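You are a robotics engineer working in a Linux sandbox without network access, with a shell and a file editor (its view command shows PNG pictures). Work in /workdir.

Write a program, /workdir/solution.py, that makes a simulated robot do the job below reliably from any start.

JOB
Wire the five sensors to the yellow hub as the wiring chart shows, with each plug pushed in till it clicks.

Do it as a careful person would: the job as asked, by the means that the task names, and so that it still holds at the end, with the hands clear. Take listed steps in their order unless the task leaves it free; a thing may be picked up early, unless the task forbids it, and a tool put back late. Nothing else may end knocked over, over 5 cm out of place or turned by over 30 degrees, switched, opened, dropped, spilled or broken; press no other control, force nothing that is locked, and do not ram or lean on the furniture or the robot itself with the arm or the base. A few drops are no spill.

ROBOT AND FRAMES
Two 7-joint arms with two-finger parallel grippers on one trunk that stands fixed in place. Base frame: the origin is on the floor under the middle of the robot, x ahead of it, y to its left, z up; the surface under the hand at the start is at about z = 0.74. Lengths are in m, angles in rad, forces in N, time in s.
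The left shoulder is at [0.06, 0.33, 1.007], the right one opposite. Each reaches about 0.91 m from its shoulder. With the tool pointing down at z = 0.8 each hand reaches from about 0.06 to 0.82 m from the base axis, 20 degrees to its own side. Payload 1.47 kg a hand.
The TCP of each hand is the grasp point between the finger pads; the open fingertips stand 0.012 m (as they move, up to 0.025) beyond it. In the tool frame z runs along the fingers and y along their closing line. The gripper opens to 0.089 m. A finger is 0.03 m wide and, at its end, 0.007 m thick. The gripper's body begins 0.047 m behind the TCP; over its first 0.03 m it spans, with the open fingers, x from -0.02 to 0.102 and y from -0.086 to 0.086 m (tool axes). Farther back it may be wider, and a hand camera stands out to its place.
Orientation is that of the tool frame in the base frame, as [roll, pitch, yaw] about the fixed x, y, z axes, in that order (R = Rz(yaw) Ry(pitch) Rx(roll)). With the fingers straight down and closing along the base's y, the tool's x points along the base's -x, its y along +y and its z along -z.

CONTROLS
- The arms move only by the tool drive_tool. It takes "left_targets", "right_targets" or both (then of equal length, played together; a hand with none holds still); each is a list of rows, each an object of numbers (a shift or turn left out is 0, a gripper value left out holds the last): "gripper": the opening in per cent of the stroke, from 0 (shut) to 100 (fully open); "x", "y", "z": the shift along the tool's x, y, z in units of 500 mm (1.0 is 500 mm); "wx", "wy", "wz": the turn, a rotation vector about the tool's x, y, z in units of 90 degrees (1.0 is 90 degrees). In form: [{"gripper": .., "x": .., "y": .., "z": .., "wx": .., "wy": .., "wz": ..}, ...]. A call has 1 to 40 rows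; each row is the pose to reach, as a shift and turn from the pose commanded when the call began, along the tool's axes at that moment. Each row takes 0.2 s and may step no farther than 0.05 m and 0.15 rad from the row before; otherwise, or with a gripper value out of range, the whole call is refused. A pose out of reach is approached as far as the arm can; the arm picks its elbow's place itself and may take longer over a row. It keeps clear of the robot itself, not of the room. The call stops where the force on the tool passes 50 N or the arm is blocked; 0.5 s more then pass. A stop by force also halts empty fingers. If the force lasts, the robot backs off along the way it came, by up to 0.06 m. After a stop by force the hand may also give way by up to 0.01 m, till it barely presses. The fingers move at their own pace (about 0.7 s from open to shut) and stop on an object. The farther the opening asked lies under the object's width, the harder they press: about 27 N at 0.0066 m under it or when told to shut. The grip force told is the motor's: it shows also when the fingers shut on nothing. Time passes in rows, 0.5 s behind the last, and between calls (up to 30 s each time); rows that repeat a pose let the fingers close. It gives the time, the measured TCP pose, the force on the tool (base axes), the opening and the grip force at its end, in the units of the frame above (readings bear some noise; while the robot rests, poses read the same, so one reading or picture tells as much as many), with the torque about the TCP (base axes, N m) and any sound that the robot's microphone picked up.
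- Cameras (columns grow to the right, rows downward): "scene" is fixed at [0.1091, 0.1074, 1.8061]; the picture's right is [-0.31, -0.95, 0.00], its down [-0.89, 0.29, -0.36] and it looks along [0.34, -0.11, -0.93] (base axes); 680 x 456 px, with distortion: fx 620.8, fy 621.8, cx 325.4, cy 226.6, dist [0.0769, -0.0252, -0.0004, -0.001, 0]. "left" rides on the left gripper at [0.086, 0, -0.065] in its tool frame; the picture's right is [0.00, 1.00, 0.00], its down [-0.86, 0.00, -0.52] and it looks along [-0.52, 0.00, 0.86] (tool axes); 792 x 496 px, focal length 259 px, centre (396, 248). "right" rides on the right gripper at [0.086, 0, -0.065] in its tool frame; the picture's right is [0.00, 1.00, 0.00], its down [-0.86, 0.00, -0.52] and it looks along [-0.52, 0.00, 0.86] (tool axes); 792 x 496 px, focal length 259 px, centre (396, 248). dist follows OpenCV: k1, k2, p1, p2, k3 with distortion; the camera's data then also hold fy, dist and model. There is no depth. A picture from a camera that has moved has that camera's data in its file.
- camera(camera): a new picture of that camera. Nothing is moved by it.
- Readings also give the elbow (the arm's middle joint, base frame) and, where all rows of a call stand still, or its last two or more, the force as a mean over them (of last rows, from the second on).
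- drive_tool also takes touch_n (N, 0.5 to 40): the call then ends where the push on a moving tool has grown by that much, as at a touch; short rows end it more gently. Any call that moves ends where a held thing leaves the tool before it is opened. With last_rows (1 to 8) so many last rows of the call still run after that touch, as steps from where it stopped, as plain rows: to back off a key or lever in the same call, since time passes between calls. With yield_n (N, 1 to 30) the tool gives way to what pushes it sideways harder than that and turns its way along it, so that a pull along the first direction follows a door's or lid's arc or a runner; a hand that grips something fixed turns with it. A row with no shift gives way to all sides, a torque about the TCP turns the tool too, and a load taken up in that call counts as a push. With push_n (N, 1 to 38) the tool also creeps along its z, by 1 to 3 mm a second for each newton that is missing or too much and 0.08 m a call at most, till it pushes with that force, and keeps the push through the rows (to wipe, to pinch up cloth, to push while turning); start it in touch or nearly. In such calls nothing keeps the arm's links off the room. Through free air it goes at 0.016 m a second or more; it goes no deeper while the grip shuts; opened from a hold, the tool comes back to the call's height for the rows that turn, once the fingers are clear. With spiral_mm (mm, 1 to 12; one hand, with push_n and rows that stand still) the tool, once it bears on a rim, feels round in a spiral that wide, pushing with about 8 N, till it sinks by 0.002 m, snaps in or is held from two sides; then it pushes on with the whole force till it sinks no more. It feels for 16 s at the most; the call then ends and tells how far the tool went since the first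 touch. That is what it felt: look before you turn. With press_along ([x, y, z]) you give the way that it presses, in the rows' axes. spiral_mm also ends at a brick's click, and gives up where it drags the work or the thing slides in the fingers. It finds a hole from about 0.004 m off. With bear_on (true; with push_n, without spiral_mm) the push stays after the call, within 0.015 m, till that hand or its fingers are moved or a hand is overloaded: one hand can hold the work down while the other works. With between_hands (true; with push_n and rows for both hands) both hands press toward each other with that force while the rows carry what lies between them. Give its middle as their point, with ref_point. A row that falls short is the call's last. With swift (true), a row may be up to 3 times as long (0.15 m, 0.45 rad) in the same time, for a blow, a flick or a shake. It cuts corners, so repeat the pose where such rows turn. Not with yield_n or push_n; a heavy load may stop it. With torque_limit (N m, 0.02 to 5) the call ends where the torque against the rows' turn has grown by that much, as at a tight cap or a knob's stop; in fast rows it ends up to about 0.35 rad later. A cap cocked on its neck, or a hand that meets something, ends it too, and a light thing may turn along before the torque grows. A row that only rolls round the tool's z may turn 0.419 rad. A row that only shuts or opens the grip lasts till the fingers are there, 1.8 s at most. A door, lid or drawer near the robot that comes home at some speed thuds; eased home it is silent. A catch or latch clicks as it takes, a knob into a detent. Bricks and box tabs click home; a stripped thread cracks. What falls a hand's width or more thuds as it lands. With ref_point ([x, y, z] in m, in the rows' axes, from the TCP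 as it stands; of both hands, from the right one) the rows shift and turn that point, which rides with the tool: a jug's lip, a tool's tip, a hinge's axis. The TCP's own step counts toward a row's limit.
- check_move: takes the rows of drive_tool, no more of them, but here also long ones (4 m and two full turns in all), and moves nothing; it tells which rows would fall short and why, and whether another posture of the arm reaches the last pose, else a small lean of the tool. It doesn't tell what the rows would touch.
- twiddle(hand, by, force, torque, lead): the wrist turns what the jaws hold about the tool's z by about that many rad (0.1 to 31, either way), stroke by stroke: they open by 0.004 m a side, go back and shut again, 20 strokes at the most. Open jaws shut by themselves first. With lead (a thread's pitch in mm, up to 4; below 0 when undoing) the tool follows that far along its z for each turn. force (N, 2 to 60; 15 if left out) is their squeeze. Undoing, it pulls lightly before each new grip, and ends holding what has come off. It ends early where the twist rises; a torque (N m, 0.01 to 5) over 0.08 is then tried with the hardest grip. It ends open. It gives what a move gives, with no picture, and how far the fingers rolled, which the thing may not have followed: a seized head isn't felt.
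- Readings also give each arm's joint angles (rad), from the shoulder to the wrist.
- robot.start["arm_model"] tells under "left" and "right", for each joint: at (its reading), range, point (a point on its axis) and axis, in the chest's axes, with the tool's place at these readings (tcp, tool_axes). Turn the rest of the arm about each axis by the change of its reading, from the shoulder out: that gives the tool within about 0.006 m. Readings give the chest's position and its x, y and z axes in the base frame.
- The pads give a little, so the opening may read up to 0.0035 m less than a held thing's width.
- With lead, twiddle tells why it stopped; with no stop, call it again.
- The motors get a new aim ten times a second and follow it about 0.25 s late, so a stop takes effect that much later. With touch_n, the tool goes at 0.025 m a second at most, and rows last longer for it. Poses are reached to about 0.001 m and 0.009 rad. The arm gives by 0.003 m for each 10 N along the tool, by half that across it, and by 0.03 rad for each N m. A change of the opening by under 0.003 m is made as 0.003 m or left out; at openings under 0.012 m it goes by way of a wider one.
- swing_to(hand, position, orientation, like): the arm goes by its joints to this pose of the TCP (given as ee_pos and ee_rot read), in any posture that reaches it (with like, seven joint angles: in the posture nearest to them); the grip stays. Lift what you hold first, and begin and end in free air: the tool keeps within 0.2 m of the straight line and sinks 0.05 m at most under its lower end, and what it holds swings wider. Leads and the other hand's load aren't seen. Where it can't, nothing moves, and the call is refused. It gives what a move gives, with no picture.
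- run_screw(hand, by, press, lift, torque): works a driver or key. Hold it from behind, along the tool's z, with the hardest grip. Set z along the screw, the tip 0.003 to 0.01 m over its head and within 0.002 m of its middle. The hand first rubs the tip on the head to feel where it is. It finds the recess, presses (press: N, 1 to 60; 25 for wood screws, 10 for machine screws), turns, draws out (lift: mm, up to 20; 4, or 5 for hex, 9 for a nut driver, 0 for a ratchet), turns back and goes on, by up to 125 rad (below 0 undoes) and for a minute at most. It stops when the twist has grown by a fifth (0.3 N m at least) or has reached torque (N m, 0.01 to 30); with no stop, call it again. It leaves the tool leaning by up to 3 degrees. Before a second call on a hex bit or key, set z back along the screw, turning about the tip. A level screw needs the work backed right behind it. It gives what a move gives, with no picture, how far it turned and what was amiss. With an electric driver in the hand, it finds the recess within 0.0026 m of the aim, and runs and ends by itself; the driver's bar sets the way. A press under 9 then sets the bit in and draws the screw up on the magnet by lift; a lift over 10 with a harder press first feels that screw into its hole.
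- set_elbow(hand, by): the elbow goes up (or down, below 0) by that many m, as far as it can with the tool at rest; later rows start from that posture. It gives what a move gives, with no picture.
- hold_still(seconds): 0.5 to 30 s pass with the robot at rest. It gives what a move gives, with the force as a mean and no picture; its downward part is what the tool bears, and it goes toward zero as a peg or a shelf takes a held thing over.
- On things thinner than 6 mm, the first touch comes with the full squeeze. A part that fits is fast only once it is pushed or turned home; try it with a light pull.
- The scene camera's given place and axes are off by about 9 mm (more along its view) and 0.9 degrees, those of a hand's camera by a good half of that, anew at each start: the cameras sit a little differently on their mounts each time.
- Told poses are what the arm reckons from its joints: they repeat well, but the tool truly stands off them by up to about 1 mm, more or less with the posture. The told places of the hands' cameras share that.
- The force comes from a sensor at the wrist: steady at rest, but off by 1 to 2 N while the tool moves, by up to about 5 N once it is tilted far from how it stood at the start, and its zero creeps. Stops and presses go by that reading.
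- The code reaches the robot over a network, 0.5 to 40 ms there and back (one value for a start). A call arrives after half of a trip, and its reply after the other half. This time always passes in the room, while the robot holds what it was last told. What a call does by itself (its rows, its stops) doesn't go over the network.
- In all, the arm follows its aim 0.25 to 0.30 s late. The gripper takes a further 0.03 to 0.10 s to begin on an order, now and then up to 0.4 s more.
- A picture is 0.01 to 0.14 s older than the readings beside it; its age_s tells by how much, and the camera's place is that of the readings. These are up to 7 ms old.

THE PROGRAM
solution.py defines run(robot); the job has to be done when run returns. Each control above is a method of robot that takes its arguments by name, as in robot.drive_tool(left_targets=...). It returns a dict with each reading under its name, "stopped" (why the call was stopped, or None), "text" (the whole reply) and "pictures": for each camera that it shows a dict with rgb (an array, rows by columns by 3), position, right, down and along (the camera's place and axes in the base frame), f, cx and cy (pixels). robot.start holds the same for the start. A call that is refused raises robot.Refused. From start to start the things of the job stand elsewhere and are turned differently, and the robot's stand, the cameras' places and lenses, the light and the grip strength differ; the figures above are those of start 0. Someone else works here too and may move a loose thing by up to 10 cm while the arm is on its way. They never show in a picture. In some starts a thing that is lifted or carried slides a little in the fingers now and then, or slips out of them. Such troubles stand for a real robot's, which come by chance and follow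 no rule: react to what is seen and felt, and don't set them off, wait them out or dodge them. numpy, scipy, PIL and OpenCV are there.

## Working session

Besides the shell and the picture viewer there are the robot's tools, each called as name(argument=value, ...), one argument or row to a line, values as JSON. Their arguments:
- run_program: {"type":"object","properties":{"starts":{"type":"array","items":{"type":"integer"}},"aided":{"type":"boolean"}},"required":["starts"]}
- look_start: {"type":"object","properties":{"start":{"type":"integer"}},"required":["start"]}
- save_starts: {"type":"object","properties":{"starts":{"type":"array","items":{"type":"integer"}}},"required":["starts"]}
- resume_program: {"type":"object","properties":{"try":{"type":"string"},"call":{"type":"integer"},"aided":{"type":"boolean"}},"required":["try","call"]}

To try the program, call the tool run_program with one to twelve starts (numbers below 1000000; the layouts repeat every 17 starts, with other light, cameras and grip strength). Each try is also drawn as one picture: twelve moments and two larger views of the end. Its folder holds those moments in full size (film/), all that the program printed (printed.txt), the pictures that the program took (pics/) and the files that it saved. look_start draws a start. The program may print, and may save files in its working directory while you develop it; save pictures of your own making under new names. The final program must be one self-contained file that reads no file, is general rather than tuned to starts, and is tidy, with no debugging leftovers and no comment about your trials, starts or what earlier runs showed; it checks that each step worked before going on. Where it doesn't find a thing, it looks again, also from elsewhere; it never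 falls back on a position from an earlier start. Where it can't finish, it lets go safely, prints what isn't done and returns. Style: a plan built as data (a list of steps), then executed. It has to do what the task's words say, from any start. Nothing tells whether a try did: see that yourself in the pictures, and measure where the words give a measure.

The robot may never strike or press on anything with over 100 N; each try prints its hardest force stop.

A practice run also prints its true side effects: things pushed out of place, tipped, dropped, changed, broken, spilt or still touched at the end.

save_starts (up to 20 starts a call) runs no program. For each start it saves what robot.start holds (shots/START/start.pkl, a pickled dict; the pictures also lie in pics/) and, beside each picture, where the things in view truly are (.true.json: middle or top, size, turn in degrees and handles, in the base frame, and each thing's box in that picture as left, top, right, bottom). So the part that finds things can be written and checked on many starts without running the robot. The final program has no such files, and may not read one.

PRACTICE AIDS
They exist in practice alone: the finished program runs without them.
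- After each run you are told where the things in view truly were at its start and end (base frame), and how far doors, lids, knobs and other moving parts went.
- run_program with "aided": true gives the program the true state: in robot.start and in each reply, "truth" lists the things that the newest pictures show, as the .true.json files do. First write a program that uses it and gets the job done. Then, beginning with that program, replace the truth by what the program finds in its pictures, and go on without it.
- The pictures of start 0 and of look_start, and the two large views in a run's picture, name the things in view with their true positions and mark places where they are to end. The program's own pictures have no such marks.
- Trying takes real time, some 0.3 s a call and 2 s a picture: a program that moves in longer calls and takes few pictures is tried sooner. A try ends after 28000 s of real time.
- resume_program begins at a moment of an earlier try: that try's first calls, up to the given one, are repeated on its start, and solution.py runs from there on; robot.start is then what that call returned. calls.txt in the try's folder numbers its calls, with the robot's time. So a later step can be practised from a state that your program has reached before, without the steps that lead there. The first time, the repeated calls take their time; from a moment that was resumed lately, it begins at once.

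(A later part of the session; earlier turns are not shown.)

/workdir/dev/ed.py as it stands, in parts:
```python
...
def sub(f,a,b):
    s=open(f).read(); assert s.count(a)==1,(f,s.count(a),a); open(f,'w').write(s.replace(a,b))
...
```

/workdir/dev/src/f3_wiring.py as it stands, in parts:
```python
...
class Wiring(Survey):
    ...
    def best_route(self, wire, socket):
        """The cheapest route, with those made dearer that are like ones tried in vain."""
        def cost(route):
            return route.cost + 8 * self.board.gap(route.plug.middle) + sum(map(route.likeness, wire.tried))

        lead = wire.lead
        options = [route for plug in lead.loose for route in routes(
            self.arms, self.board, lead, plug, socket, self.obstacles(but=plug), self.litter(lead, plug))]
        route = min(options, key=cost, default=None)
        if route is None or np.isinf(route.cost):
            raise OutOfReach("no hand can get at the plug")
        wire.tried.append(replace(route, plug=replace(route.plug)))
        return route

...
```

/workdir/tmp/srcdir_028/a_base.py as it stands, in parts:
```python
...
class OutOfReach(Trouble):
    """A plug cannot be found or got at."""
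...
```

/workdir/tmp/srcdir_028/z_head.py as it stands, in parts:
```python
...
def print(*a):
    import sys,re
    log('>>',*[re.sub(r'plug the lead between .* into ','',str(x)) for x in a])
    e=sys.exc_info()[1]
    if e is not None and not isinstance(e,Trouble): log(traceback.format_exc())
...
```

```bash
cd /workdir/dev; python3 - <<'E'
from ed import *
sub('f3_wiring.py','''            raise OutOfReach("no hand can get at the plug")
        wire.tried''','''            raise OutOfReach("no hand can take the plug to its socket")
        wire.tried''')
E
cat > src/z_last.py <<'E'
_plan=wiring_plan
def wiring_plan(job):
    plan=_plan(job); late=[s for s in plan if 'port 3' in s.what]; late.sort(key=lambda s:s.what.endswith('port 3'))
    rest=[s for s in plan if s not in late]
    return rest[:-2]+late+rest[-2:]
E
./build.sh z_head.py z_last.py
```

```text
1843 /workdir/solution.py
```

run_program(
  starts=[301,303,304,305,306,307,309,310,312,314,315,316],
  aided=true,
)

```text
start 301: the program ran to its end; ended at 1134 s after 765 calls; force stops 0; side effects: none; picture: runs/029_start301/film.png
truly, at the start (base frame, m): yellow lead middle [0.688, 0.287, 0.744]; yellow plug middle [0.581, 0.373, 0.747], turned -120.0 degrees; yellow plug middle [0.561, 0.335, 0.747], turned -117.0 degrees; orange lead middle [0.67, 0.244, 0.744]; orange plug middle [0.528, 0.264, 0.747], turned -94.0 degrees; orange plug middle [0.545, 0.215, 0.747], turned -91.0 degrees; green lead middle [0.611, 0.132, 0.743]; green plug middle [0.477, 0.159, 0.747], turned -91.0 degrees; green plug middle [0.476, 0.113, 0.747], turned -91.0 degrees; purple lead middle [0.702, -0.319, 0.743]; purple plug middle [0.567, -0.339, 0.747], turned -72.0 degrees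; purple plug middle [0.581, -0.382, 0.748], turned -71.0 degrees; blue lead middle [0.632, -0.391, 0.743]; blue plug middle [0.501, -0.357, 0.747], turned -95.0 degrees; blue plug middle [0.497, -0.403, 0.747], turned -95.0 degrees
truly, at the end (base frame, m): yellow lead middle [0.667, 0.019, 0.829]; yellow plug middle [0.584, 0.037, 0.8], turned -27.0 degrees; yellow plug middle [0.694, -0.1, 0.796], turned 28.0 degrees; orange lead middle [0.668, 0.021, 0.816]; orange plug middle [0.584, -0.032, 0.8], turned 94.0 degrees; orange plug middle [0.694, 0.0, 0.796], turned -84.0 degrees; green lead middle [0.669, -0.099, 0.804]; green plug middle [0.694, -0.05, 0.796], turned -68.0 degrees; purple lead middle [0.621, -0.169, 0.822]; purple plug middle [0.694, -0.2, 0.796], turned -175.0 degrees; purple plug middle [0.584, -0.1, 0.8], turned -29.0 degrees; blue lead middle [0.667, -0.166, 0.82]; blue plug middle [0.694, -0.15, 0.796], turned 119.0 degrees

start 303: the program ran to its end; ended at 2359 s after 1519 calls; force stops 0; side effects: none; picture: runs/029_start303/film.png
truly, at the start (base frame, m): yellow lead middle [0.755, 0.241, 0.743]; yellow plug middle [0.636, 0.309, 0.747], turned -112.0 degrees; yellow plug middle [0.621, 0.266, 0.747], turned -110.0 degrees; orange lead middle [0.793, 0.125, 0.746]; orange plug middle [0.697, 0.221, 0.748], turned -124.0 degrees; orange plug middle [0.668, 0.181, 0.747], turned -122.0 degrees; green lead middle [0.715, 0.136, 0.743]; green plug middle [0.579, 0.117, 0.747], turned -73.0 degrees; green plug middle [0.594, 0.075, 0.747], turned -74.0 degrees; purple lead middle [0.67, -0.416, 0.743]; purple plug middle [0.538, -0.384, 0.747], turned -94.0 degrees; purple plug middle [0.535,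 -0.43, 0.747], turned -94.0 degrees; blue lead middle [0.706, -0.483, 0.743]; blue plug middle [0.57, -0.478, 0.747], turned -82.0 degrees; blue plug middle [0.576, -0.523, 0.747], turned -82.0 degrees; hinge pin middle [0.66, 0.84, 0.772], turned 90.0 degrees
truly, at the end (base frame, m): yellow lead middle [0.666, -0.108, 0.901]; yellow plug middle [0.744, -0.15, 0.796], turned -177.0 degrees; yellow plug middle [0.634, -0.014, 0.8], turned -40.0 degrees; orange lead middle [0.735, -0.047, 0.807]; orange plug middle [0.634, -0.081, 0.8], turned 98.0 degrees; orange plug middle [0.744, -0.05, 0.796], turned -171.0 degrees; green lead middle [0.666, -0.12, 0.811]; green plug middle [0.634, -0.219, 0.8], turned 161.0 degrees; green plug middle [0.744, -0.1, 0.796], turned -78.0 degrees; purple lead middle [0.698, -0.272, 0.811]; purple plug middle [0.634, -0.286, 0.8], turned -179.0 degrees; purple plug middle [0.744, -0.2, 0.796], turned -32.0 degrees; blue lead middle [0.704, -0.219, 0.804]; blue plug middle [0.634, -0.15, 0.8], turned -123.0 degrees; blue plug middle [0.744, -0.25, 0.796], turned -28.0 degrees

start 304: the program ran to its end; ended at 1553 s after 1048 calls; force stops 0; side effects: none; picture: runs/029_start304/film.png
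truly, at the start (base frame, m): yellow lead middle [0.681, 0.396, 0.743]; yellow plug middle [0.546, 0.377, 0.747], turned -72.0 degrees; yellow plug middle [0.56, 0.334, 0.747], turned -72.0 degrees; orange lead middle [0.725, 0.18, 0.743]; orange plug middle [0.606, 0.246, 0.747], turned -109.0 degrees; orange plug middle [0.591, 0.203, 0.747], turned -109.0 degrees; green lead middle [0.615, 0.211, 0.749]; green plug middle [0.482, 0.186, 0.747], turned -67.0 degrees; green plug middle [0.499, 0.144, 0.747], turned -67.0 degrees; purple lead middle [0.699, -0.446, 0.746]; purple plug middle [0.603, -0.349, 0.747], turned -127.0 degrees; purple plug middle [0.58, -0.383, 0.747], turned -121.0 degrees; blue lead middle [0.702, -0.47, 0.744]; blue plug middle [0.566, -0.438, 0.747], turned -99.0 degrees; blue plug middle [0.571, -0.482, 0.747], turned -99.0 degrees
truly, at the end (base frame, m): yellow lead middle [0.649, 0.042, 0.798]; yellow plug middle [0.584, -0.031, 0.8], turned 72.0 degrees; yellow plug middle [0.694, 0.0, 0.796], turned -81.0 degrees; orange lead middle [0.671, -0.006, 0.838]; orange plug middle [0.694, -0.1, 0.796], turned 141.0 degrees; orange plug middle [0.584, 0.036, 0.8], turned -131.0 degrees; green lead middle [0.636, -0.093, 0.801]; green plug middle [0.694, -0.05, 0.796], turned 127.0 degrees; green plug middle [0.583, -0.169, 0.8], turned -81.0 degrees; purple lead middle [0.61, -0.207, 0.825]; purple plug middle [0.694, -0.199, 0.796], turned -175.0 degrees; purple plug middle [0.584, -0.1, 0.8], turned -10.0 degrees; blue lead middle [0.604, -0.236, 0.832]; blue plug middle [0.584, -0.236, 0.8], turned 104.0 degrees; blue plug middle [0.694, -0.15, 0.796], turned 41.0 degrees

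start 305: the program ran to its end; ended at 924 s after 604 calls; force stops 0; side effects: none; picture: runs/029_start305/film.png
truly, at the start (base frame, m): yellow lead middle [0.573, 0.293, 0.743]; yellow plug middle [0.451, 0.353, 0.747], turned -107.0 degrees; yellow plug middle [0.438, 0.31, 0.747], turned -107.0 degrees; orange lead middle [0.65, 0.218, 0.743]; orange plug middle [0.517, 0.248, 0.747], turned -93.0 degrees; orange plug middle [0.514, 0.203, 0.747], turned -93.0 degrees; green lead middle [0.576, 0.148, 0.743]; green plug middle [0.447, 0.193, 0.747], turned -100.0 degrees; green plug middle [0.44, 0.149, 0.747], turned -100.0 degrees; purple lead middle [0.606, -0.299, 0.747]; purple plug middle [0.47, -0.328, 0.747], turned -56.0 degrees; purple plug middle [0.495, -0.366, 0.747], turned -56.0 degrees; blue lead middle [0.545, -0.401, 0.743]; blue plug middle [0.408, -0.4, 0.747], turned -81.0 degrees; blue plug middle [0.416, -0.445, 0.747], turned -81.0 degrees; wiring chart middle [0.781, -0.064, 0.873], turned -98.0 degrees
truly, at the end (base frame, m): yellow lead middle [0.539, -0.005, 0.82]; yellow plug middle [0.484, 0.036, 0.8], turned 12.0 degrees; yellow plug middle [0.594, -0.1, 0.796], turned 6.0 degrees; orange lead middle [0.566, 0.041, 0.812]; orange plug middle [0.484, -0.032, 0.8], turned 171.0 degrees; orange plug middle [0.594, 0.0, 0.796], turned -82.0 degrees; green lead middle [0.506, -0.059, 0.805]; green plug middle [0.483, -0.168, 0.8], turned -127.0 degrees; green plug middle [0.594, -0.05, 0.796], turned -36.0 degrees; purple lead middle [0.5, -0.132, 0.818]; purple plug middle [0.594, -0.2, 0.796], turned 148.0 degrees; purple plug middle [0.484, -0.1, 0.8], turned 79.0 degrees; blue lead middle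 [0.474, -0.171, 0.816]; blue plug middle [0.484, -0.236, 0.8], turned 166.0 degrees; blue plug middle [0.594, -0.15, 0.796], turned 112.0 degrees

start 306: the program ran to its end; ended at 726 s after 457 calls; force stops 1, the hardest at 50 N; side effects: none; picture: runs/029_start306/film.png
truly, at the start (base frame, m): yellow lead middle [0.615, 0.423, 0.743]; yellow plug middle [0.479, 0.429, 0.747], turned -83.0 degrees; yellow plug middle [0.485, 0.383, 0.747], turned -83.0 degrees; orange lead middle [0.499, 0.304, 0.743]; orange plug middle [0.362, 0.31, 0.747], turned -83.0 degrees; orange plug middle [0.368, 0.265, 0.747], turned -83.0 degrees; green lead middle [0.53, 0.172, 0.743]; green plug middle [0.397, 0.203, 0.747], turned -94.0 degrees; green plug middle [0.394, 0.158, 0.747], turned -94.0 degrees; purple lead middle [0.57, -0.336, 0.743]; purple plug middle [0.444, -0.285, 0.747], turned -103.0 degrees; purple plug middle [0.434, -0.329, 0.747], turned -103.0 degrees; blue lead middle [0.569, -0.47, 0.743]; blue plug middle [0.451, -0.401, 0.747], turned -111.0 degrees; blue plug middle [0.435, -0.444, 0.747], turned -111.0 degrees; wiring chart middle [0.757, -0.09, 0.873], turned -92.0 degrees
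truly, at the end (base frame, m): yellow lead middle [0.459, 0.053, 0.821]; yellow plug middle [0.544, -0.05, 0.796], turned 35.0 degrees; yellow plug middle [0.434, 0.086, 0.8], turned 36.0 degrees; orange lead middle [0.466, -0.016, 0.837]; orange plug middle [0.544, 0.05, 0.796], turned 82.0 degrees; orange plug middle [0.434, 0.019, 0.8], turned -9.0 degrees; green lead middle [0.452, -0.01, 0.811]; green plug middle [0.543, 0.0, 0.797], turned 12.0 degrees; green plug middle [0.434, -0.118, 0.8], turned 19.0 degrees; purple lead middle [0.504, -0.12, 0.812]; purple plug middle [0.434, -0.05, 0.8], turned -147.0 degrees; purple plug middle [0.544, -0.15, 0.796], turned 161.0 degrees; blue lead middle [0.454, -0.162, 0.826]; blue plug middle [0.544, -0.1, 0.796], turned -31.0 degrees; blue plug middle [0.434, -0.186, 0.8], turned 159.0 degrees

start 307: the program ran to its end; ended at 1182 s after 846 calls; force stops 0; side effects: none; picture: runs/029_start307/film.png
truly, at the start (base frame, m): yellow lead middle [0.513, 0.473, 0.743]; yellow plug middle [0.378, 0.454, 0.747], turned -72.0 degrees; yellow plug middle [0.392, 0.41, 0.747], turned -72.0 degrees; orange lead middle [0.599, 0.38, 0.743]; orange plug middle [0.462, 0.379, 0.747], turned -80.0 degrees; orange plug middle [0.47, 0.334, 0.747], turned -80.0 degrees; green lead middle [0.611, 0.237, 0.743]; green plug middle [0.481, 0.278, 0.747], turned -98.0 degrees; green plug middle [0.475, 0.233, 0.747], turned -98.0 degrees; purple lead middle [0.656, -0.198, 0.743]; purple plug middle [0.521, -0.218, 0.747], turned -74.0 degrees; purple plug middle [0.536, -0.261, 0.747], turned -71.0 degrees; blue lead middle [0.522, -0.363, 0.743]; blue plug middle [0.39, -0.332, 0.747], turned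 -94.0 degrees; blue plug middle [0.387, -0.377, 0.747], turned -94.0 degrees
truly, at the end (base frame, m): yellow lead middle [0.524, 0.044, 0.813]; yellow plug middle [0.484, 0.068, 0.8], turned 71.0 degrees; yellow plug middle [0.594, 0.1, 0.796], turned 113.0 degrees; orange lead middle [0.522, 0.052, 0.815]; orange plug middle [0.594, 0.0, 0.796], turned -67.0 degrees; orange plug middle [0.484, 0.136, 0.8], turned -128.0 degrees; green lead middle [0.523, -0.002, 0.811]; green plug middle [0.594, 0.05, 0.796], turned 15.0 degrees; green plug middle [0.484, -0.067, 0.8], turned 30.0 degrees; purple lead middle [0.578, -0.033, 0.813]; purple plug middle [0.484, 0.0, 0.8], turned -146.0 degrees; purple plug middle [0.594, -0.1, 0.796], turned -179.0 degrees; blue lead middle [0.559, -0.128, 0.905]; blue plug middle [0.484, -0.136, 0.8], turned 168.0 degrees; blue plug middle [0.594, -0.05, 0.796], turned -105.0 degrees

start 309: the program ran to its end; ended at 776 s after 516 calls; force stops 0; side effects: none; picture: runs/029_start309/film.png
truly, at the start (base frame, m): yellow lead middle [0.676, 0.501, 0.743]; yellow plug middle [0.54, 0.486, 0.747], turned -74.0 degrees; yellow plug middle [0.553, 0.442, 0.747], turned -74.0 degrees; orange lead middle [0.62, 0.333, 0.743]; orange plug middle [0.485, 0.351, 0.747], turned -88.0 degrees; orange plug middle [0.487, 0.305, 0.747], turned -88.0 degrees; green lead middle [0.767, 0.312, 0.744]; green plug middle [0.632, 0.329, 0.748], turned -88.0 degrees; green plug middle [0.634, 0.284, 0.747], turned -87.0 degrees; purple lead middle [0.657, -0.215, 0.743]; purple plug middle [0.519, -0.232, 0.747], turned -64.0 degrees; purple plug middle [0.539, -0.272, 0.747], turned -64.0 degrees; blue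 lead middle [0.641, -0.396, 0.743]; blue plug middle [0.513, -0.352, 0.747], turned -99.0 degrees; blue plug middle [0.505, -0.397, 0.747], turned -99.0 degrees
truly, at the end (base frame, m): yellow lead middle [0.686, 0.075, 0.817]; yellow plug middle [0.694, 0.0, 0.796], turned 113.0 degrees; yellow plug middle [0.584, 0.136, 0.8], turned 9.0 degrees; orange lead middle [0.659, 0.083, 0.8]; orange plug middle [0.694, 0.1, 0.796], turned -123.0 degrees; orange plug middle [0.583, 0.069, 0.8], turned -107.0 degrees; green lead middle [0.63, 0.031, 0.789]; green plug middle [0.583, -0.069, 0.8], turned 164.0 degrees; green plug middle [0.694, 0.05, 0.796], turned -40.0 degrees; purple lead middle [0.605, -0.066, 0.826]; purple plug middle [0.584, 0.0, 0.8], turned 179.0 degrees; purple plug middle [0.694, -0.1, 0.796], turned -172.0 degrees; blue lead middle [0.66, -0.16, 0.835]; blue plug middle [0.584, -0.136, 0.8], turned 145.0 degrees; blue plug middle [0.694, -0.05, 0.796], turned -116.0 degrees

start 310: the program ran to its end; ended at 806 s after 529 calls; force stops 0; side effects: none; picture: runs/029_start310/film.png
truly, at the start (base frame, m): yellow lead middle [0.556, 0.389, 0.743]; yellow plug middle [0.439, 0.457, 0.747], turned -111.0 degrees; yellow plug middle [0.422, 0.415, 0.747], turned -111.0 degrees; orange lead middle [0.534, 0.325, 0.743]; orange plug middle [0.405, 0.369, 0.747], turned -99.0 degrees; orange plug middle [0.398, 0.324, 0.747], turned -99.0 degrees; green lead middle [0.68, 0.23, 0.743]; green plug middle [0.546, 0.257, 0.747], turned -92.0 degrees; green plug middle [0.545, 0.212, 0.747], turned -92.0 degrees; purple lead middle [0.535, -0.263, 0.743]; purple plug middle [0.411, -0.207, 0.747], turned -105.0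 degrees; purple plug middle [0.4, -0.251, 0.747], turned -105.0 degrees; blue lead middle [0.654, -0.287, 0.744]; blue plug middle [0.52, -0.311, 0.747], turned -72.0 degrees; blue plug middle [0.535, -0.353, 0.747], turned -71.0 degrees
truly, at the end (base frame, m): yellow lead middle [0.549, 0.08, 0.907]; yellow plug middle [0.594, 0.0, 0.796], turned 45.0 degrees; yellow plug middle [0.484, 0.136, 0.8], turned 12.0 degrees; orange lead middle [0.525, 0.043, 0.812]; orange plug middle [0.485, 0.068, 0.8], turned 93.0 degrees; orange plug middle [0.594, 0.1, 0.796], turned 124.0 degrees; green lead middle [0.553, -0.007, 0.809]; green plug middle [0.484, -0.068, 0.8], turned 75.0 degrees; green plug middle [0.594, 0.05, 0.796], turned 162.0 degrees; purple lead middle [0.517, -0.082, 0.823]; purple plug middle [0.594, -0.1, 0.796], turned 155.0 degrees; purple plug middle [0.484, 0.0, 0.8], turned 56.0 degrees; blue lead middle [0.532, -0.055, 0.823]; blue plug middle [0.484, -0.136, 0.8], turned -65.0 degrees; blue plug middle [0.594, -0.05, 0.796], turned -105.0 degrees

start 312: the program ran to its end; ended at 920 s after 613 calls; force stops 0; side effects: none; picture: runs/029_start312/film.png
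truly, at the start (base frame, m): yellow lead middle [0.68, 0.479, 0.743]; yellow plug middle [0.545, 0.5, 0.747], turned -89.0 degrees; yellow plug middle [0.546, 0.454, 0.747], turned -89.0 degrees; orange lead middle [0.674, 0.394, 0.743]; orange plug middle [0.538, 0.377, 0.747], turned -73.0 degrees; orange plug middle [0.552, 0.333, 0.747], turned -73.0 degrees; green lead middle [0.637, 0.285, 0.743]; green plug middle [0.502, 0.269, 0.747], turned -74.0 degrees; green plug middle [0.514, 0.226, 0.747], turned -74.0 degrees; purple lead middle [0.725, -0.231, 0.743]; purple plug middle [0.589, -0.245, 0.747], turned -74.0 degrees; purple plug middle [0.602, -0.289, 0.747], turned -74.0 degrees; blue lead middle [0.616, -0.305, 0.743]; blue plug middle [0.479, -0.321, 0.747], turned -52.0 degrees; blue plug middle [0.508, -0.357, 0.747], turned -52.0 degrees
truly, at the end (base frame, m): yellow lead middle [0.674, 0.05, 0.821]; yellow plug middle [0.694, 0.0, 0.796], turned 117.0 degrees; orange lead middle [0.654, 0.146, 0.799]; orange plug middle [0.583, 0.068, 0.8], turned -176.0 degrees; orange plug middle [0.694, 0.1, 0.796], turned -100.0 degrees; green lead middle [0.607, 0.036, 0.819]; green plug middle [0.694, 0.05, 0.796], turned -24.0 degrees; green plug middle [0.584, -0.067, 0.8], turned -60.0 degrees; purple lead middle [0.612, -0.078, 0.815]; purple plug middle [0.584, 0.0, 0.8], turned 179.0 degrees; purple plug middle [0.694, -0.1, 0.796], turned -172.0 degrees; blue lead middle [0.608, -0.053, 0.889]; blue plug middle [0.584, -0.136, 0.8], turned 171.0 degrees; blue plug middle [0.693, -0.05, 0.796], turned 13.0 degrees

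start 314: the program ran to its end; ended at 896 s after 583 calls; force stops 0; side effects: none; picture: runs/029_start314/film.png
truly, at the start (base frame, m): yellow lead middle [0.731, 0.45, 0.744]; yellow plug middle [0.597, 0.429, 0.747], turned -71.0 degrees; yellow plug middle [0.611, 0.386, 0.747], turned -71.0 degrees; orange lead middle [0.672, 0.404, 0.743]; orange plug middle [0.543, 0.362, 0.747], turned -62.0 degrees; orange plug middle [0.564, 0.322, 0.747], turned -62.0 degrees; green lead middle [0.747, 0.25, 0.743]; green plug middle [0.633, 0.283, 0.747], turned -88.0 degrees; green plug middle [0.635, 0.237, 0.747], turned -88.0 degrees; purple lead middle [0.757, -0.209, 0.743]; purple plug middle [0.622, -0.229, 0.747], turned -72.0 degrees; purple plug middle [0.636, -0.272, 0.747], turned -72.0 degrees; blue lead middle [0.696, -0.369, 0.743]; blue plug middle [0.561, -0.357, 0.747], turned -86.0 degrees; blue plug middle [0.564, -0.402, 0.747], turned -86.0 degrees
truly, at the end (base frame, m): yellow lead middle [0.617, 0.065, 0.82]; yellow plug middle [0.584, 0.136, 0.8], turned -13.0 degrees; yellow plug middle [0.693, 0.0, 0.796], turned -88.0 degrees; orange lead middle [0.658, 0.132, 0.795]; orange plug middle [0.584, 0.069, 0.8], turned 94.0 degrees; orange plug middle [0.694, 0.1, 0.796], turned -100.0 degrees; green lead middle [0.656, 0.049, 0.825]; green plug middle [0.583, -0.068, 0.8], turned -151.0 degrees; green plug middle [0.694, 0.05, 0.796], turned -41.0 degrees; purple lead middle [0.609, -0.069, 0.817]; purple plug middle [0.694, -0.1, 0.796], turned -152.0 degrees; purple plug middle [0.584, 0.0, 0.8], turned 45.0 degrees; blue lead middle [0.647, -0.108, 0.915]; blue plug middle [0.584, -0.136, 0.8],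 turned 171.0 degrees; blue plug middle [0.694, -0.05, 0.796], turned -81.0 degrees

start 315: the program ran to its end; ended at 1782 s after 1154 calls; force stops 0; side effects: none; picture: runs/029_start315/film.png
truly, at the start (base frame, m): yellow lead middle [0.571, 0.332, 0.743]; yellow plug middle [0.436, 0.349, 0.747], turned -87.0 degrees; yellow plug middle [0.438, 0.304, 0.747], turned -87.0 degrees; orange lead middle [0.587, 0.236, 0.743]; orange plug middle [0.452, 0.252, 0.747], turned -87.0 degrees; orange plug middle [0.454, 0.207, 0.747], turned -87.0 degrees; green lead middle [0.682, 0.195, 0.745]; green plug middle [0.551, 0.158, 0.747], turned 104.0 degrees; green plug middle [0.578, 0.12, 0.748], turned 131.0 degrees; purple lead middle [0.673, -0.409, 0.745]; purple plug middle [0.55, -0.339, 0.747], turned -112.0 degrees; purple plug middle [0.543, -0.384, 0.747], turned -111.0 degrees; blue lead middle [0.683, -0.437, 0.745]; blue plug middle [0.547, -0.459, 0.748], turned -71.0 degrees; blue plug middle [0.566, -0.503, 0.747], turned -72.0 degrees
truly, at the end (base frame, m): yellow lead middle [0.621, -0.023, 0.804]; yellow plug middle [0.534, 0.036, 0.8], turned 162.0 degrees; yellow plug middle [0.644, -0.099, 0.796], turned 2.0 degrees; orange lead middle [0.592, 0.05, 0.797]; orange plug middle [0.534, -0.032, 0.8], turned -123.0 degrees; orange plug middle [0.644, 0.001, 0.796], turned -60.0 degrees; green lead middle [0.558, -0.055, 0.806]; green plug middle [0.534, -0.168, 0.8], turned -19.0 degrees; green plug middle [0.644, -0.049, 0.796], turned 151.0 degrees; purple lead middle [0.589, -0.151, 0.797]; purple plug middle [0.644, -0.199, 0.796], turned 148.0 degrees; purple plug middle [0.534, -0.101, 0.8],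 turned -32.0 degrees; blue lead middle [0.575, -0.184, 0.803]; blue plug middle [0.644, -0.15, 0.796], turned -81.0 degrees; blue plug middle [0.534, -0.235, 0.8], turned -146.0 degrees

start 316: the program ran to its end; ended at 2378 s after 1614 calls; force stops 0; side effects: none; picture: runs/029_start316/film.png
truly, at the start (base frame, m): yellow lead middle [0.626, 0.312, 0.744]; yellow plug middle [0.484, 0.314, 0.747], turned -86.0 degrees; yellow plug middle [0.503, 0.269, 0.747], turned -84.0 degrees; orange lead middle [0.687, 0.267, 0.744]; orange plug middle [0.582, 0.189, 0.747], turned -40.0 degrees; orange plug middle [0.601, 0.158, 0.747], turned -47.0 degrees; green lead middle [0.592, 0.146, 0.743]; green plug middle [0.456, 0.138, 0.747], turned -77.0 degrees; green plug middle [0.466, 0.094, 0.747], turned -77.0 degrees; purple lead middle [0.68, -0.474, 0.743]; purple plug middle [0.567, -0.397, 0.747], turned -114.0 degrees; purple plug middle [0.549, -0.436, 0.748], turned -111.0 degrees; blue lead middle [0.583, -0.485, 0.744]; blue plug middle [0.438, -0.498, 0.747], turned -75.0 degrees; blue plug middle [0.47, -0.544, 0.747], turned -80.0 degrees
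truly, at the end (base frame, m): yellow lead middle [0.639, -0.028, 0.81]; yellow plug middle [0.534, -0.081, 0.8], turned 97.0 degrees; yellow plug middle [0.644, -0.05, 0.796], turned -107.0 degrees; orange lead middle [0.594, -0.059, 0.837]; orange plug middle [0.644, -0.15, 0.796], turned 119.0 degrees; orange plug middle [0.534, -0.014, 0.8], turned 49.0 degrees; green lead middle [0.626, -0.107, 0.817]; green plug middle [0.535, -0.217, 0.8], turned -136.0 degrees; green plug middle [0.644, -0.1, 0.796], turned 14.0 degrees; purple lead middle [0.558, -0.247, 0.822]; purple plug middle [0.644, -0.249, 0.796], turned 148.0 degrees; blue lead middle [0.539, -0.273, 0.849]; blue plug middle [0.643, -0.201, 0.796], turned -76.0 degrees; blue plug middle [0.534, -0.286, 0.8], turned -32.0 degrees
```

```bash
cd /workdir/dev; cat ev.py; python3 ev.py 029 | cut -c1-230
```

```text
from h import *
import re,collections
N=sys.argv[1]
for run in runs(N):
    S=sorted(glob.glob(run+'/snap*.pkl'))[-5:]; seen={}; 
    for f in S:
        tag,_,_,r=pickle.load(open(f,'rb')); B=Board(*r['board'])
        if 'look' not in tag: continue
        for t in r.get('truth',[]):
            if t['name'].endswith('plug'):
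                d=np.linalg.norm(B.world(SOCKETS+0.0125*UP)-t['centre'],axis=1)
                if d.min()<0.004: seen[int(d.argmin())]=(t['name'][:2],round(1e3*(t['centre'][2]-(0.8 if d.argmin()<5 else 0.796))))
    ok=all(a in seen and b in seen and seen[a][0]==seen[b][0] for a,b in enumerate([7,5,9,6,8]))
    L=open(run+'/log.txt').read()
    fails=collections.Counter(re.sub('.*: ','',l)[:38] for l in L.split('\n') if l.startswith('>>') and ('done:' not in l or 'free a' in l))
    print(num(run),'OK' if ok else 'BAD',[k for k,v in seen.items() if v[1]>0],'pop',len(re.findall(r'\bpop\b',L)),'thud',L.count('thud'),dict(fails))
301 OK [] pop 0 thud 0 {'the plug slid out of the fingers': 1, 'the fingers did not close on the plug': 1, 'the plug did not find the hole': 2, 'the plug does not lie flat in the fing': 1}
303 OK [] pop 4 thud 0 {'the plug slid out of the fingers': 1, 'no loose plug of the lead is in sight': 5, 'free a lead that is stuck': 4, 'the plug does not lie flat in the fing': 6, 'the fingers did not close on the plug': 6, 'n
304 OK [] pop 3 thud 0 {'the plug did not find the hole': 3, 'the plug is not where it was seen': 1, 'no hand can take the plug to its socke': 8, 'free a lead that is stuck': 3, 'something is in the way of the hand': 1, '>> there 
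305 OK [] pop 0 thud 0 {'the plug does not lie flat in the fing': 1, 'the plug did not click': 2}
306 OK [6] pop 0 thud 0 {'the plug slid out of the fingers': 1}
307 OK [] pop 1 thud 0 {'the plug does not lie flat in the fing': 1, '>> port 5 is empty again': 1, 'the plug has left the fingers': 1, 'the plug did not click': 2, 'the plug is not where it was seen': 1}
309 OK [] pop 0 thud 0 {'something is in the way of the hand': 1, 'the fingers did not close on the plug': 1}
310 OK [] pop 0 thud 0 {'the plug did not find the hole': 1}
312 OK [] pop 0 thud 0 {'something is in the way of the hand': 1, 'the plug did not find the hole': 1}
314 OK [] pop 0 thud 0 {'something is in the way of the hand': 1, 'the plug did not find the hole': 1}
315 OK [] pop 2 thud 0 {'the plug did not find the hole': 2, 'the fingers did not close on the plug': 4, 'it found no way there; nothing moved': 1, 'something is in the way of the hand': 2, 'no loose plug of the lead is in sight':
316 OK [] pop 6 thud 0 {'the plug is not where it was seen': 3, 'the fingers did not close on the plug': 3, 'the force on the tool changed by as mu': 1, 'the held thing left the tool; the comm': 2, '>> port 2 is empty again': 1, '
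```

```bash
cd /workdir/dev; cat lg.sh; grep -n -B14 -A14 "passed 50\|force on the tool pass\|!! drive_tool" ../runs/029_start306/log.txt | cut -c1-220 | head -90
```

```text
#!/bin/bash
# lg.sh run start : condensed log
grep -v "  pic\|NOT DONE\|     t=\|^left_\|^right\|^chest" /workdir/runs/$1_start$2/log.txt | sed -n '6,$p' | sed 's/from the left//; s/ 0.747\]/]/g; s/, 0.74[78]\]/]/g; s/ r0 / /g' | cut -c1-${3:-170}
```

```bash
cd /workdir/dev; grep -E "^>>|route to|found|!!|SHORT" ../runs/029_start316/log.txt | cut -c1-200 | sed -n 6,140p
```

```text
  found green [[0.456 0.138 0.747] h192 r0 m0.87]<gr [0.456, 0.138, 0.747] h193 t90> [[0.466 0.093 0.747] h193 r0 m0.87]<gr [0.466, 0.094, 0.747] h193 t90> 125
  route to 6: cost 1.6 left s60 [[0.466 0.093 0.747] h193 r0 m0.87] None
>> done: port 2
  found green [[0.509 0.152 0.747] h151 r0 m0.83]<gr [0.509, 0.153, 0.748] h151 t90> 71
  route to 3: cost 3.9 right s0 [[0.509 0.152 0.747] h151 r0 m0.83] stage [[0.508 0.153 0.747] h120 r0 m1.00]
>> done: sensor 4 from the left
  found purple [[ 0.567 -0.397  0.747] h155 r0 m0.89]<pu [0.567, -0.397, 0.747] h156 t90> [[ 0.548 -0.437  0.747] h158 r0 m0.88]<pu [0.549, -0.436, 0.748] h159 t90> 215
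  route to 9: cost 3.9 right s0 [[ 0.567 -0.397  0.747] h155 r0 m0.89] stage [[ 0.507 -0.388  0.747] h140 r0 m1.00]
>> done: port 5
  found purple [[ 0.513 -0.454  0.747] h196 r0 m0.91]<pu [0.513, -0.453, 0.748] h197 t90> 128
  route to 2: cost 3.3 right s20 [[ 0.513 -0.454  0.747] h196 r0 m0.91] stage [[ 0.493 -0.432  0.747] h200 r0 m1.00]
>> done: sensor 3 from the left
  found orange [[0.475 0.198 0.747] h148 r0 m0.95]<or [0.475, 0.198, 0.748] h149 t90> 181
  route to 5: cost 2.2 left s60 [[0.475 0.198 0.747] h148 r0 m0.95] None
>> done: port 1
  found orange [[ 0.556 -0.115  0.759] h256 r3 m0.64]<or [0.558, -0.116, 0.755] h258 t90> 44
  route to 1: cost 4.4 left s0 [[ 0.556 -0.115  0.759] h256 r3 m0.64] stage [[0.548 0.086 0.747] h240 r0 m1.00]
>> sensor 2 from the left: the plug is not where it was seen
  found orange [[ 0.558 -0.116  0.756] h256 r3 m0.72]<or [0.558, -0.116, 0.755] h258 t90> 87
  route to 1: cost 4.7 left s0 [[ 0.558 -0.116  0.756] h256 r3 m0.72] stage [[0.494 0.086 0.747] h240 r0 m1.00]
>> sensor 2 from the left: the plug is not where it was seen
  found orange [[ 0.557 -0.116  0.755] h256 r0 m0.72]<or [0.558, -0.116, 0.755] h258 t90> 86
  route to 1: cost 10.3 left s35 CABLE LETGO [[ 0.557 -0.116  0.755] h256 r0 m0.72] stage [[0.546 0.087 0.747] h208 r0 m1.00]
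>> sensor 2 from the left: the fingers did not close on the plug
  found orange [[ 0.557 -0.116  0.756] h255 r4 m0.71]<or [0.558, -0.116, 0.755] h258 t90> 77
  route to 1: cost 5.0 left s0 [[ 0.557 -0.116  0.756] h255 r4 m0.71] stage [[0.492 0.078 0.747] h200 r0 m1.00]
>> sensor 2 from the left: the plug is not where it was seen
  found orange [[ 0.557 -0.116  0.757] h254 r6 m0.72]<or [0.558, -0.116, 0.755] h258 t90> 91
  route to 1: cost 5.7 right s0 [[ 0.557 -0.116  0.757] h254 r6 m0.72] stage [[ 0.696 -0.415  0.747] h260 r0 m1.00]
     SHORT [ 0.558 -0.114  0.805] [ 0.558 -0.114  0.797] [-105.319    6.073] [-105.157    6.048] [ 0.62  0.5  -0.2   1.85  0.02  0.87  2.26] clock: 441.7
>> sensor 2 from the left: the right hand fell short (stopped in row 11 (right hand): the force on the tool changed by as much as was asked; the commanded pose now lies on the row's line, as far along
     !! drive_tool pop None
     !! drive_tool pop stopped in row 7 (left hand): the held thing left the tool; the commanded pose is now the measured one
     SHORT [0.692 0.043 0.898] [0.806 0.281 0.776] [62.711 -8.193] [40. 60.] [ 0.47  0.95 -0.2   0.82  0.31  1.4   1.39] clock: 462.3
>> free a lead that is stuck: the left hand fell short (stopped in row 7 (left hand): the held thing left the tool; the commanded pose is now the measured one)
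>> port 2 is empty again
>> done: look for a plug that has popped out
  found green [[0.721 0.03  0.747] h38 r0 m0.65]<gr [0.72, 0.03, 0.748] h215 t90> 34
  route to 6: cost 4.8 right s20 [[0.721 0.03  0.747] h38 r0 m0.65] stage [[ 0.795 -0.37   0.747] h0 r0 m1.00]
>> port 2: the plug slid out of the fingers
  found green [[ 0.729 -0.272  0.747] h343 r0 m0.94]<gr [0.729, -0.271, 0.748] h163 t90> 39
  route to 6: cost 3.7 right s0 [[ 0.729 -0.272  0.747] h343 r0 m0.94] stage [[ 0.755 -0.37   0.747] h0 r0 m1.00]
>> port 2: the plug slid out of the fingers
  found green [[ 0.723 -0.348  0.747] h331 r0 m0.87]<gr [0.722, -0.348, 0.747] h150 t90> 54
  route to 6: cost 3.6 right s0 [[ 0.723 -0.348  0.747] h331 r0 m0.87] stage [[ 0.752 -0.375  0.747] h280 r0 m1.00]
>> done: port 2
  found orange [[ 0.702 -0.078  0.747] h133 r0 m0.70]<or [0.701, -0.079, 0.749] h119 t83> 123
>> port 1: no hand can take the plug to its socket
  found orange [[ 0.585 -0.177  0.762] h215 r-23 m0.78]<or [0.586, -0.175, 0.765] h38 t68> [[ 0.702 -0.079  0.747] h132 r0 m0.73]<or [0.701, -0.079, 0.749] h119 t83> 113
  route to 5: cost 4.9 right s40 [[ 0.585 -0.177  0.762] h215 r-23 m0.78] stage [[ 0.533 -0.463  0.747] h220 r0 m1.00]
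>> port 1: the plug slid out of the fingers
  found yellow [[0.532 0.182 0.747] h121 r0 m0.90]<ye [0.533, 0.182, 0.748] h121 t90> [[0.599 0.206 0.747] h112 r0 m0.86]<ye [0.6, 0.207, 0.748] h112 t90> 264
  route to 5: cost 2.1 right s60 [[0.532 0.182 0.747] h121 r0 m0.90] None
>> done: port 1
  found yellow [[0.62  0.199 0.747] h109 r0 m0.88]<ye [0.62, 0.199, 0.748] h289 t90> 180
  route to 1: cost 3.4 left s0 [[0.62  0.199 0.747] h109 r0 m0.88] stage [[0.576 0.204 0.747] h100 r0 m1.00]
     !! drive_tool None stopped in row 1 (left hand): the held thing left the tool; the commanded pose is now the measured one
>> sensor 2 from the left: the plug does not lie flat in the fingers
  found yellow [[0.576 0.2   0.747] h119 r0 m0.89]<ye [0.576, 0.2, 0.747] h299 t90> 171
  route to 1: cost 3.3 left s0 [[0.576 0.2   0.747] h119 r0 m0.89] stage [[0.534 0.223 0.747] h120 r0 m1.00]
>> sensor 2 from the left: something is in the way of the hand
  found yellow [[0.536 0.219 0.747] h122 r0 m0.90]<ye [0.536, 0.218, 0.748] h302 t90> 173
  route to 1: cost 2.2 left s60 [[0.536 0.219 0.747] h122 r0 m0.90] None
>> done: sensor 2 from the left
  found blue [[ 0.458 -0.491  0.747] h259 r0 m0.87]<bl [0.458, -0.49, 0.748] h80 t90> [[ 0.437 -0.476  0.747] h241 r0 m0.87]<bl [0.437, -0.475, 0.748] h61 t90> 143
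  route to 4: cost 5.2 right s0 ASIDE [[ 0.458 -0.491  0.747] h259 r0 m0.87] stage [[ 0.51  -0.495  0.747] h260 r0 m1.00]
>> done: sensor 5 from the left
  found blue [[ 0.453 -0.482  0.747] h252 r0 m0.86]<bl [0.453, -0.481, 0.748] h72 t90> 63
  route to 8: cost 3.2 right s0 [[ 0.453 -0.482  0.747] h252 r0 m0.86] stage [[ 0.467 -0.493  0.747] h220 r0 m1.00]
>> done: port 4
  found orange [[ 0.586 -0.187  0.765] h215 r-27 m0.86]<or [0.587, -0.186, 0.764] h39 t67> [[ 0.713 -0.075  0.747] h150 r0 m0.74]<or [0.713, -0.075, 0.749] h135 t83> 118
  route to 0: cost 4.8 right s40 [[ 0.586 -0.187  0.765] h215 r-27 m0.86] stage [[ 0.533 -0.463  0.747] h220 r0 m1.00]
>> sensor 1 from the left: something is in the way of the hand
  found orange [[ 0.548 -0.453  0.747] h239 r0 m0.92]<or [0.547, -0.453, 0.747] h60 t90> 4
  route to 0: cost 1.8 right s60 [[ 0.548 -0.453  0.747] h239 r0 m0.92] None
>> done: sensor 1 from the left
  found orange [[ 0.692 -0.096  0.747] h251 r0 m0.60]<or [0.691, -0.096, 0.75] h304 t75> 31
>> port 3: no hand can take the plug to its socket
  found orange [[ 0.692 -0.099  0.747] h245 r0 m0.65]<or [0.691, -0.096, 0.75] h304 t75> 51
>> port 3: no hand can take the plug to its socket
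     !! drive_tool pop None
>> done: free a lead that is stuck
>> done: look for a plug that has popped out
  found orange [[0.784 0.237 0.751] h26 r-21 m0.84]<or [0.784, 0.237, 0.751] h240 t73> [[ 0.671 -0.071  0.768] h276 r27 m0.68]<or [0.671, -0.081, 0.756] h89 t89> 178
  route to 0: cost 3.7 left s40 [[0.784 0.237 0.751] h26 r-21 m0.84] stage [[0.786 0.241 0.747] h20 r0 m1.00]
>> done: sensor 1 from the left
  found orange [[ 0.675 -0.092  0.76 ] h251 r28 m0.65]<or [0.673, -0.087, 0.758] h89 t100> 20
>> port 3: no hand can take the plug to its socket
>> port 3: no loose plug of the lead is in sight
     !! drive_tool pop None
>> done: free a lead that is stuck
>> done: look for a plug that has popped out
  found orange [[0.782 0.209 0.75 ] h337 r-12 m0.87]<or [0.782, 0.209, 0.749] h328 t82> 143
  route to 0: cost 3.5 left s20 [[0.782 0.209 0.75 ] h337 r-12 m0.87] stage [[0.786 0.208 0.747] h340 r0 m1.00]
>> sensor 1 from the left: the plug does not lie flat in the fingers
  found orange [[0.787 0.208 0.747] h339 r0 m0.75]<or [0.784, 0.209, 0.749] h329 t82> 183
  route to 0: cost 1.9 left s60 [[0.787 0.208 0.747] h339 r0 m0.75] None
>> sensor 1 from the left: the plug does not lie flat in the fingers
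  found orange [[0.787 0.208 0.747] h343 r0 m0.75]<or [0.785, 0.209, 0.749] h330 t82> [[ 0.672 -0.074  0.767] h260 r33 m0.69]<or [0.672, -0.084, 0.755] h83 t90> 203
  route to 0: cost 1.8 left s60 [[0.787 0.208 0.747] h343 r0 m0.75] None
>> sensor 1 from the left: the plug does not lie flat in the fingers
  found orange [[0.785 0.209 0.749] h343 r-12 m0.83]<or [0.786, 0.21, 0.749] h330 t82> 0
  route to 0: cost 8.1 left s55 CABLE LETGO [[0.785 0.209 0.749] h343 r-12 m0.83] stage [[0.785 0.178 0.747] h334 r0 m1.00]
  found orange [[0.784 0.175 0.747] h329 r0 m0.84]<or [0.783, 0.175, 0.748] h327 t87> 0
  route to 0: cost 3.8 left s20 [[0.784 0.175 0.747] h329 r0 m0.84] stage [[0.751 0.178 0.747] h340 r0 m1.00]
>> done: sensor 1 from the left
>> port 3: no loose plug of the lead is in sight
>> port 3: no loose plug of the lead is in sight
     !! drive_tool pop None
>> done: free a lead that is stuck
>> done: look for a plug that has popped out
  found orange [[0.792 0.214 0.747] h342 r0 m0.83]<or [0.791, 0.216, 0.748] h338 t86> [[ 0.671 -0.069  0.77 ] h255 r51 m0.67]<or [0.672, -0.081, 0.755] h84 t90> 198
  route to 0: cost 1.9 left s60 [[0.792 0.214 0.747] h342 r0 m0.83] None
>> done: sensor 1 from the left
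>> port 3: no loose plug of the lead is in sight
>> port 3: no loose plug of the lead is in sight
     !! drive_tool pop None
>> done: free a lead that is stuck
>> done: look for a plug that has popped out
>> done: clear the hands
  found orange [[0.697 0.014 0.752] h208 r9 m0.87]<or [0.698, 0.013, 0.751] h204 t94> [[0.817 0.274 0.747] h341 r0 m0.67]<or [0.817, 0.275, 0.748] h162 t90> 223
  route to 0: cost 3.5 left s20 [[0.817 0.274 0.747] h341 r0 m0.67] stage [[0.795 0.258 0.747] h340 r0 m1.00]
>> sensor 1 from the left: the fingers did not close on the plug
>> done: clear the hands
  found orange [[0.697 0.013 0.75 ] h212 r4 m0.93]<or [0.697, 0.013, 0.751] h205 t95> [[0.813 0.265 0.747] h332 r0 m0.70]<or [0.814, 0.267, 0.748] h155 t90> 214
  route to 0: cost 3.7 left s20 [[0.813 0.265 0.747] h332 r0 m0.70] stage [[0.808 0.208 0.747] h340 r0 m1.00]
     !! drive_tool None stopped in row 3 (left hand): the held thing left the tool; the commanded pose is now the measured one
     SHORT [0.812 0.249 0.796] [0.807 0.208 0.783] [-22.465  19.997] [-20.  20.] [ 0.21  1.   -0.2   1.14  0.39  0.7  -0.52] clock: 2139.6
>> sensor 1 from the left: the left hand fell short (stopped in row 3 (left hand): the held thing left the tool; the commanded pose is now the measured one)
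>> done: clear the hands
  found orange [[0.696 0.011 0.749] h213 r1 m0.93]<or [0.695, 0.012, 0.751] h204 t95> [[0.809 0.262 0.747] h329 r0 m0.73]<or [0.809, 0.263, 0.748] h152 t88> 209
  route to 0: cost 6.4 left s0 [[0.696 0.011 0.749] h213 r1 m0.93] stage [[0.533 0.087 0.747] h220 r0 m1.00]
>> sensor 1 from the left: the fingers did not close on the plug
>> done: clear the hands
  found orange [[0.703 0.003 0.747] h211 r0 m0.82]<or [0.702, 0.003, 0.748] h213 t88> [[0.803 0.266 0.747] h307 r0 m0.75]<or [0.804, 0.267, 0.748] h128 t90> 209
```

```bash
cd /workdir/dev; grep -n "50 N\|force" ../runs/029_start306/log.txt | cut -c1-200 | head; awk '{ for(i=1;i<=NF;i++) if($i=="F") print NR, $0 }' ../runs/029_start306/log.txt | python3 -c "
import sys,re
for l in sys.stdin:
    m=re.search(r'F \[(.*?)\]',l); f=[float(x) for x in m.group(1).split()]
    if max(map(abs,f))>27: print(l.strip()[:200])
"; grep -n -i "stop" ../runs/029_start306/calls.txt | head
```

```text
(no output)
```

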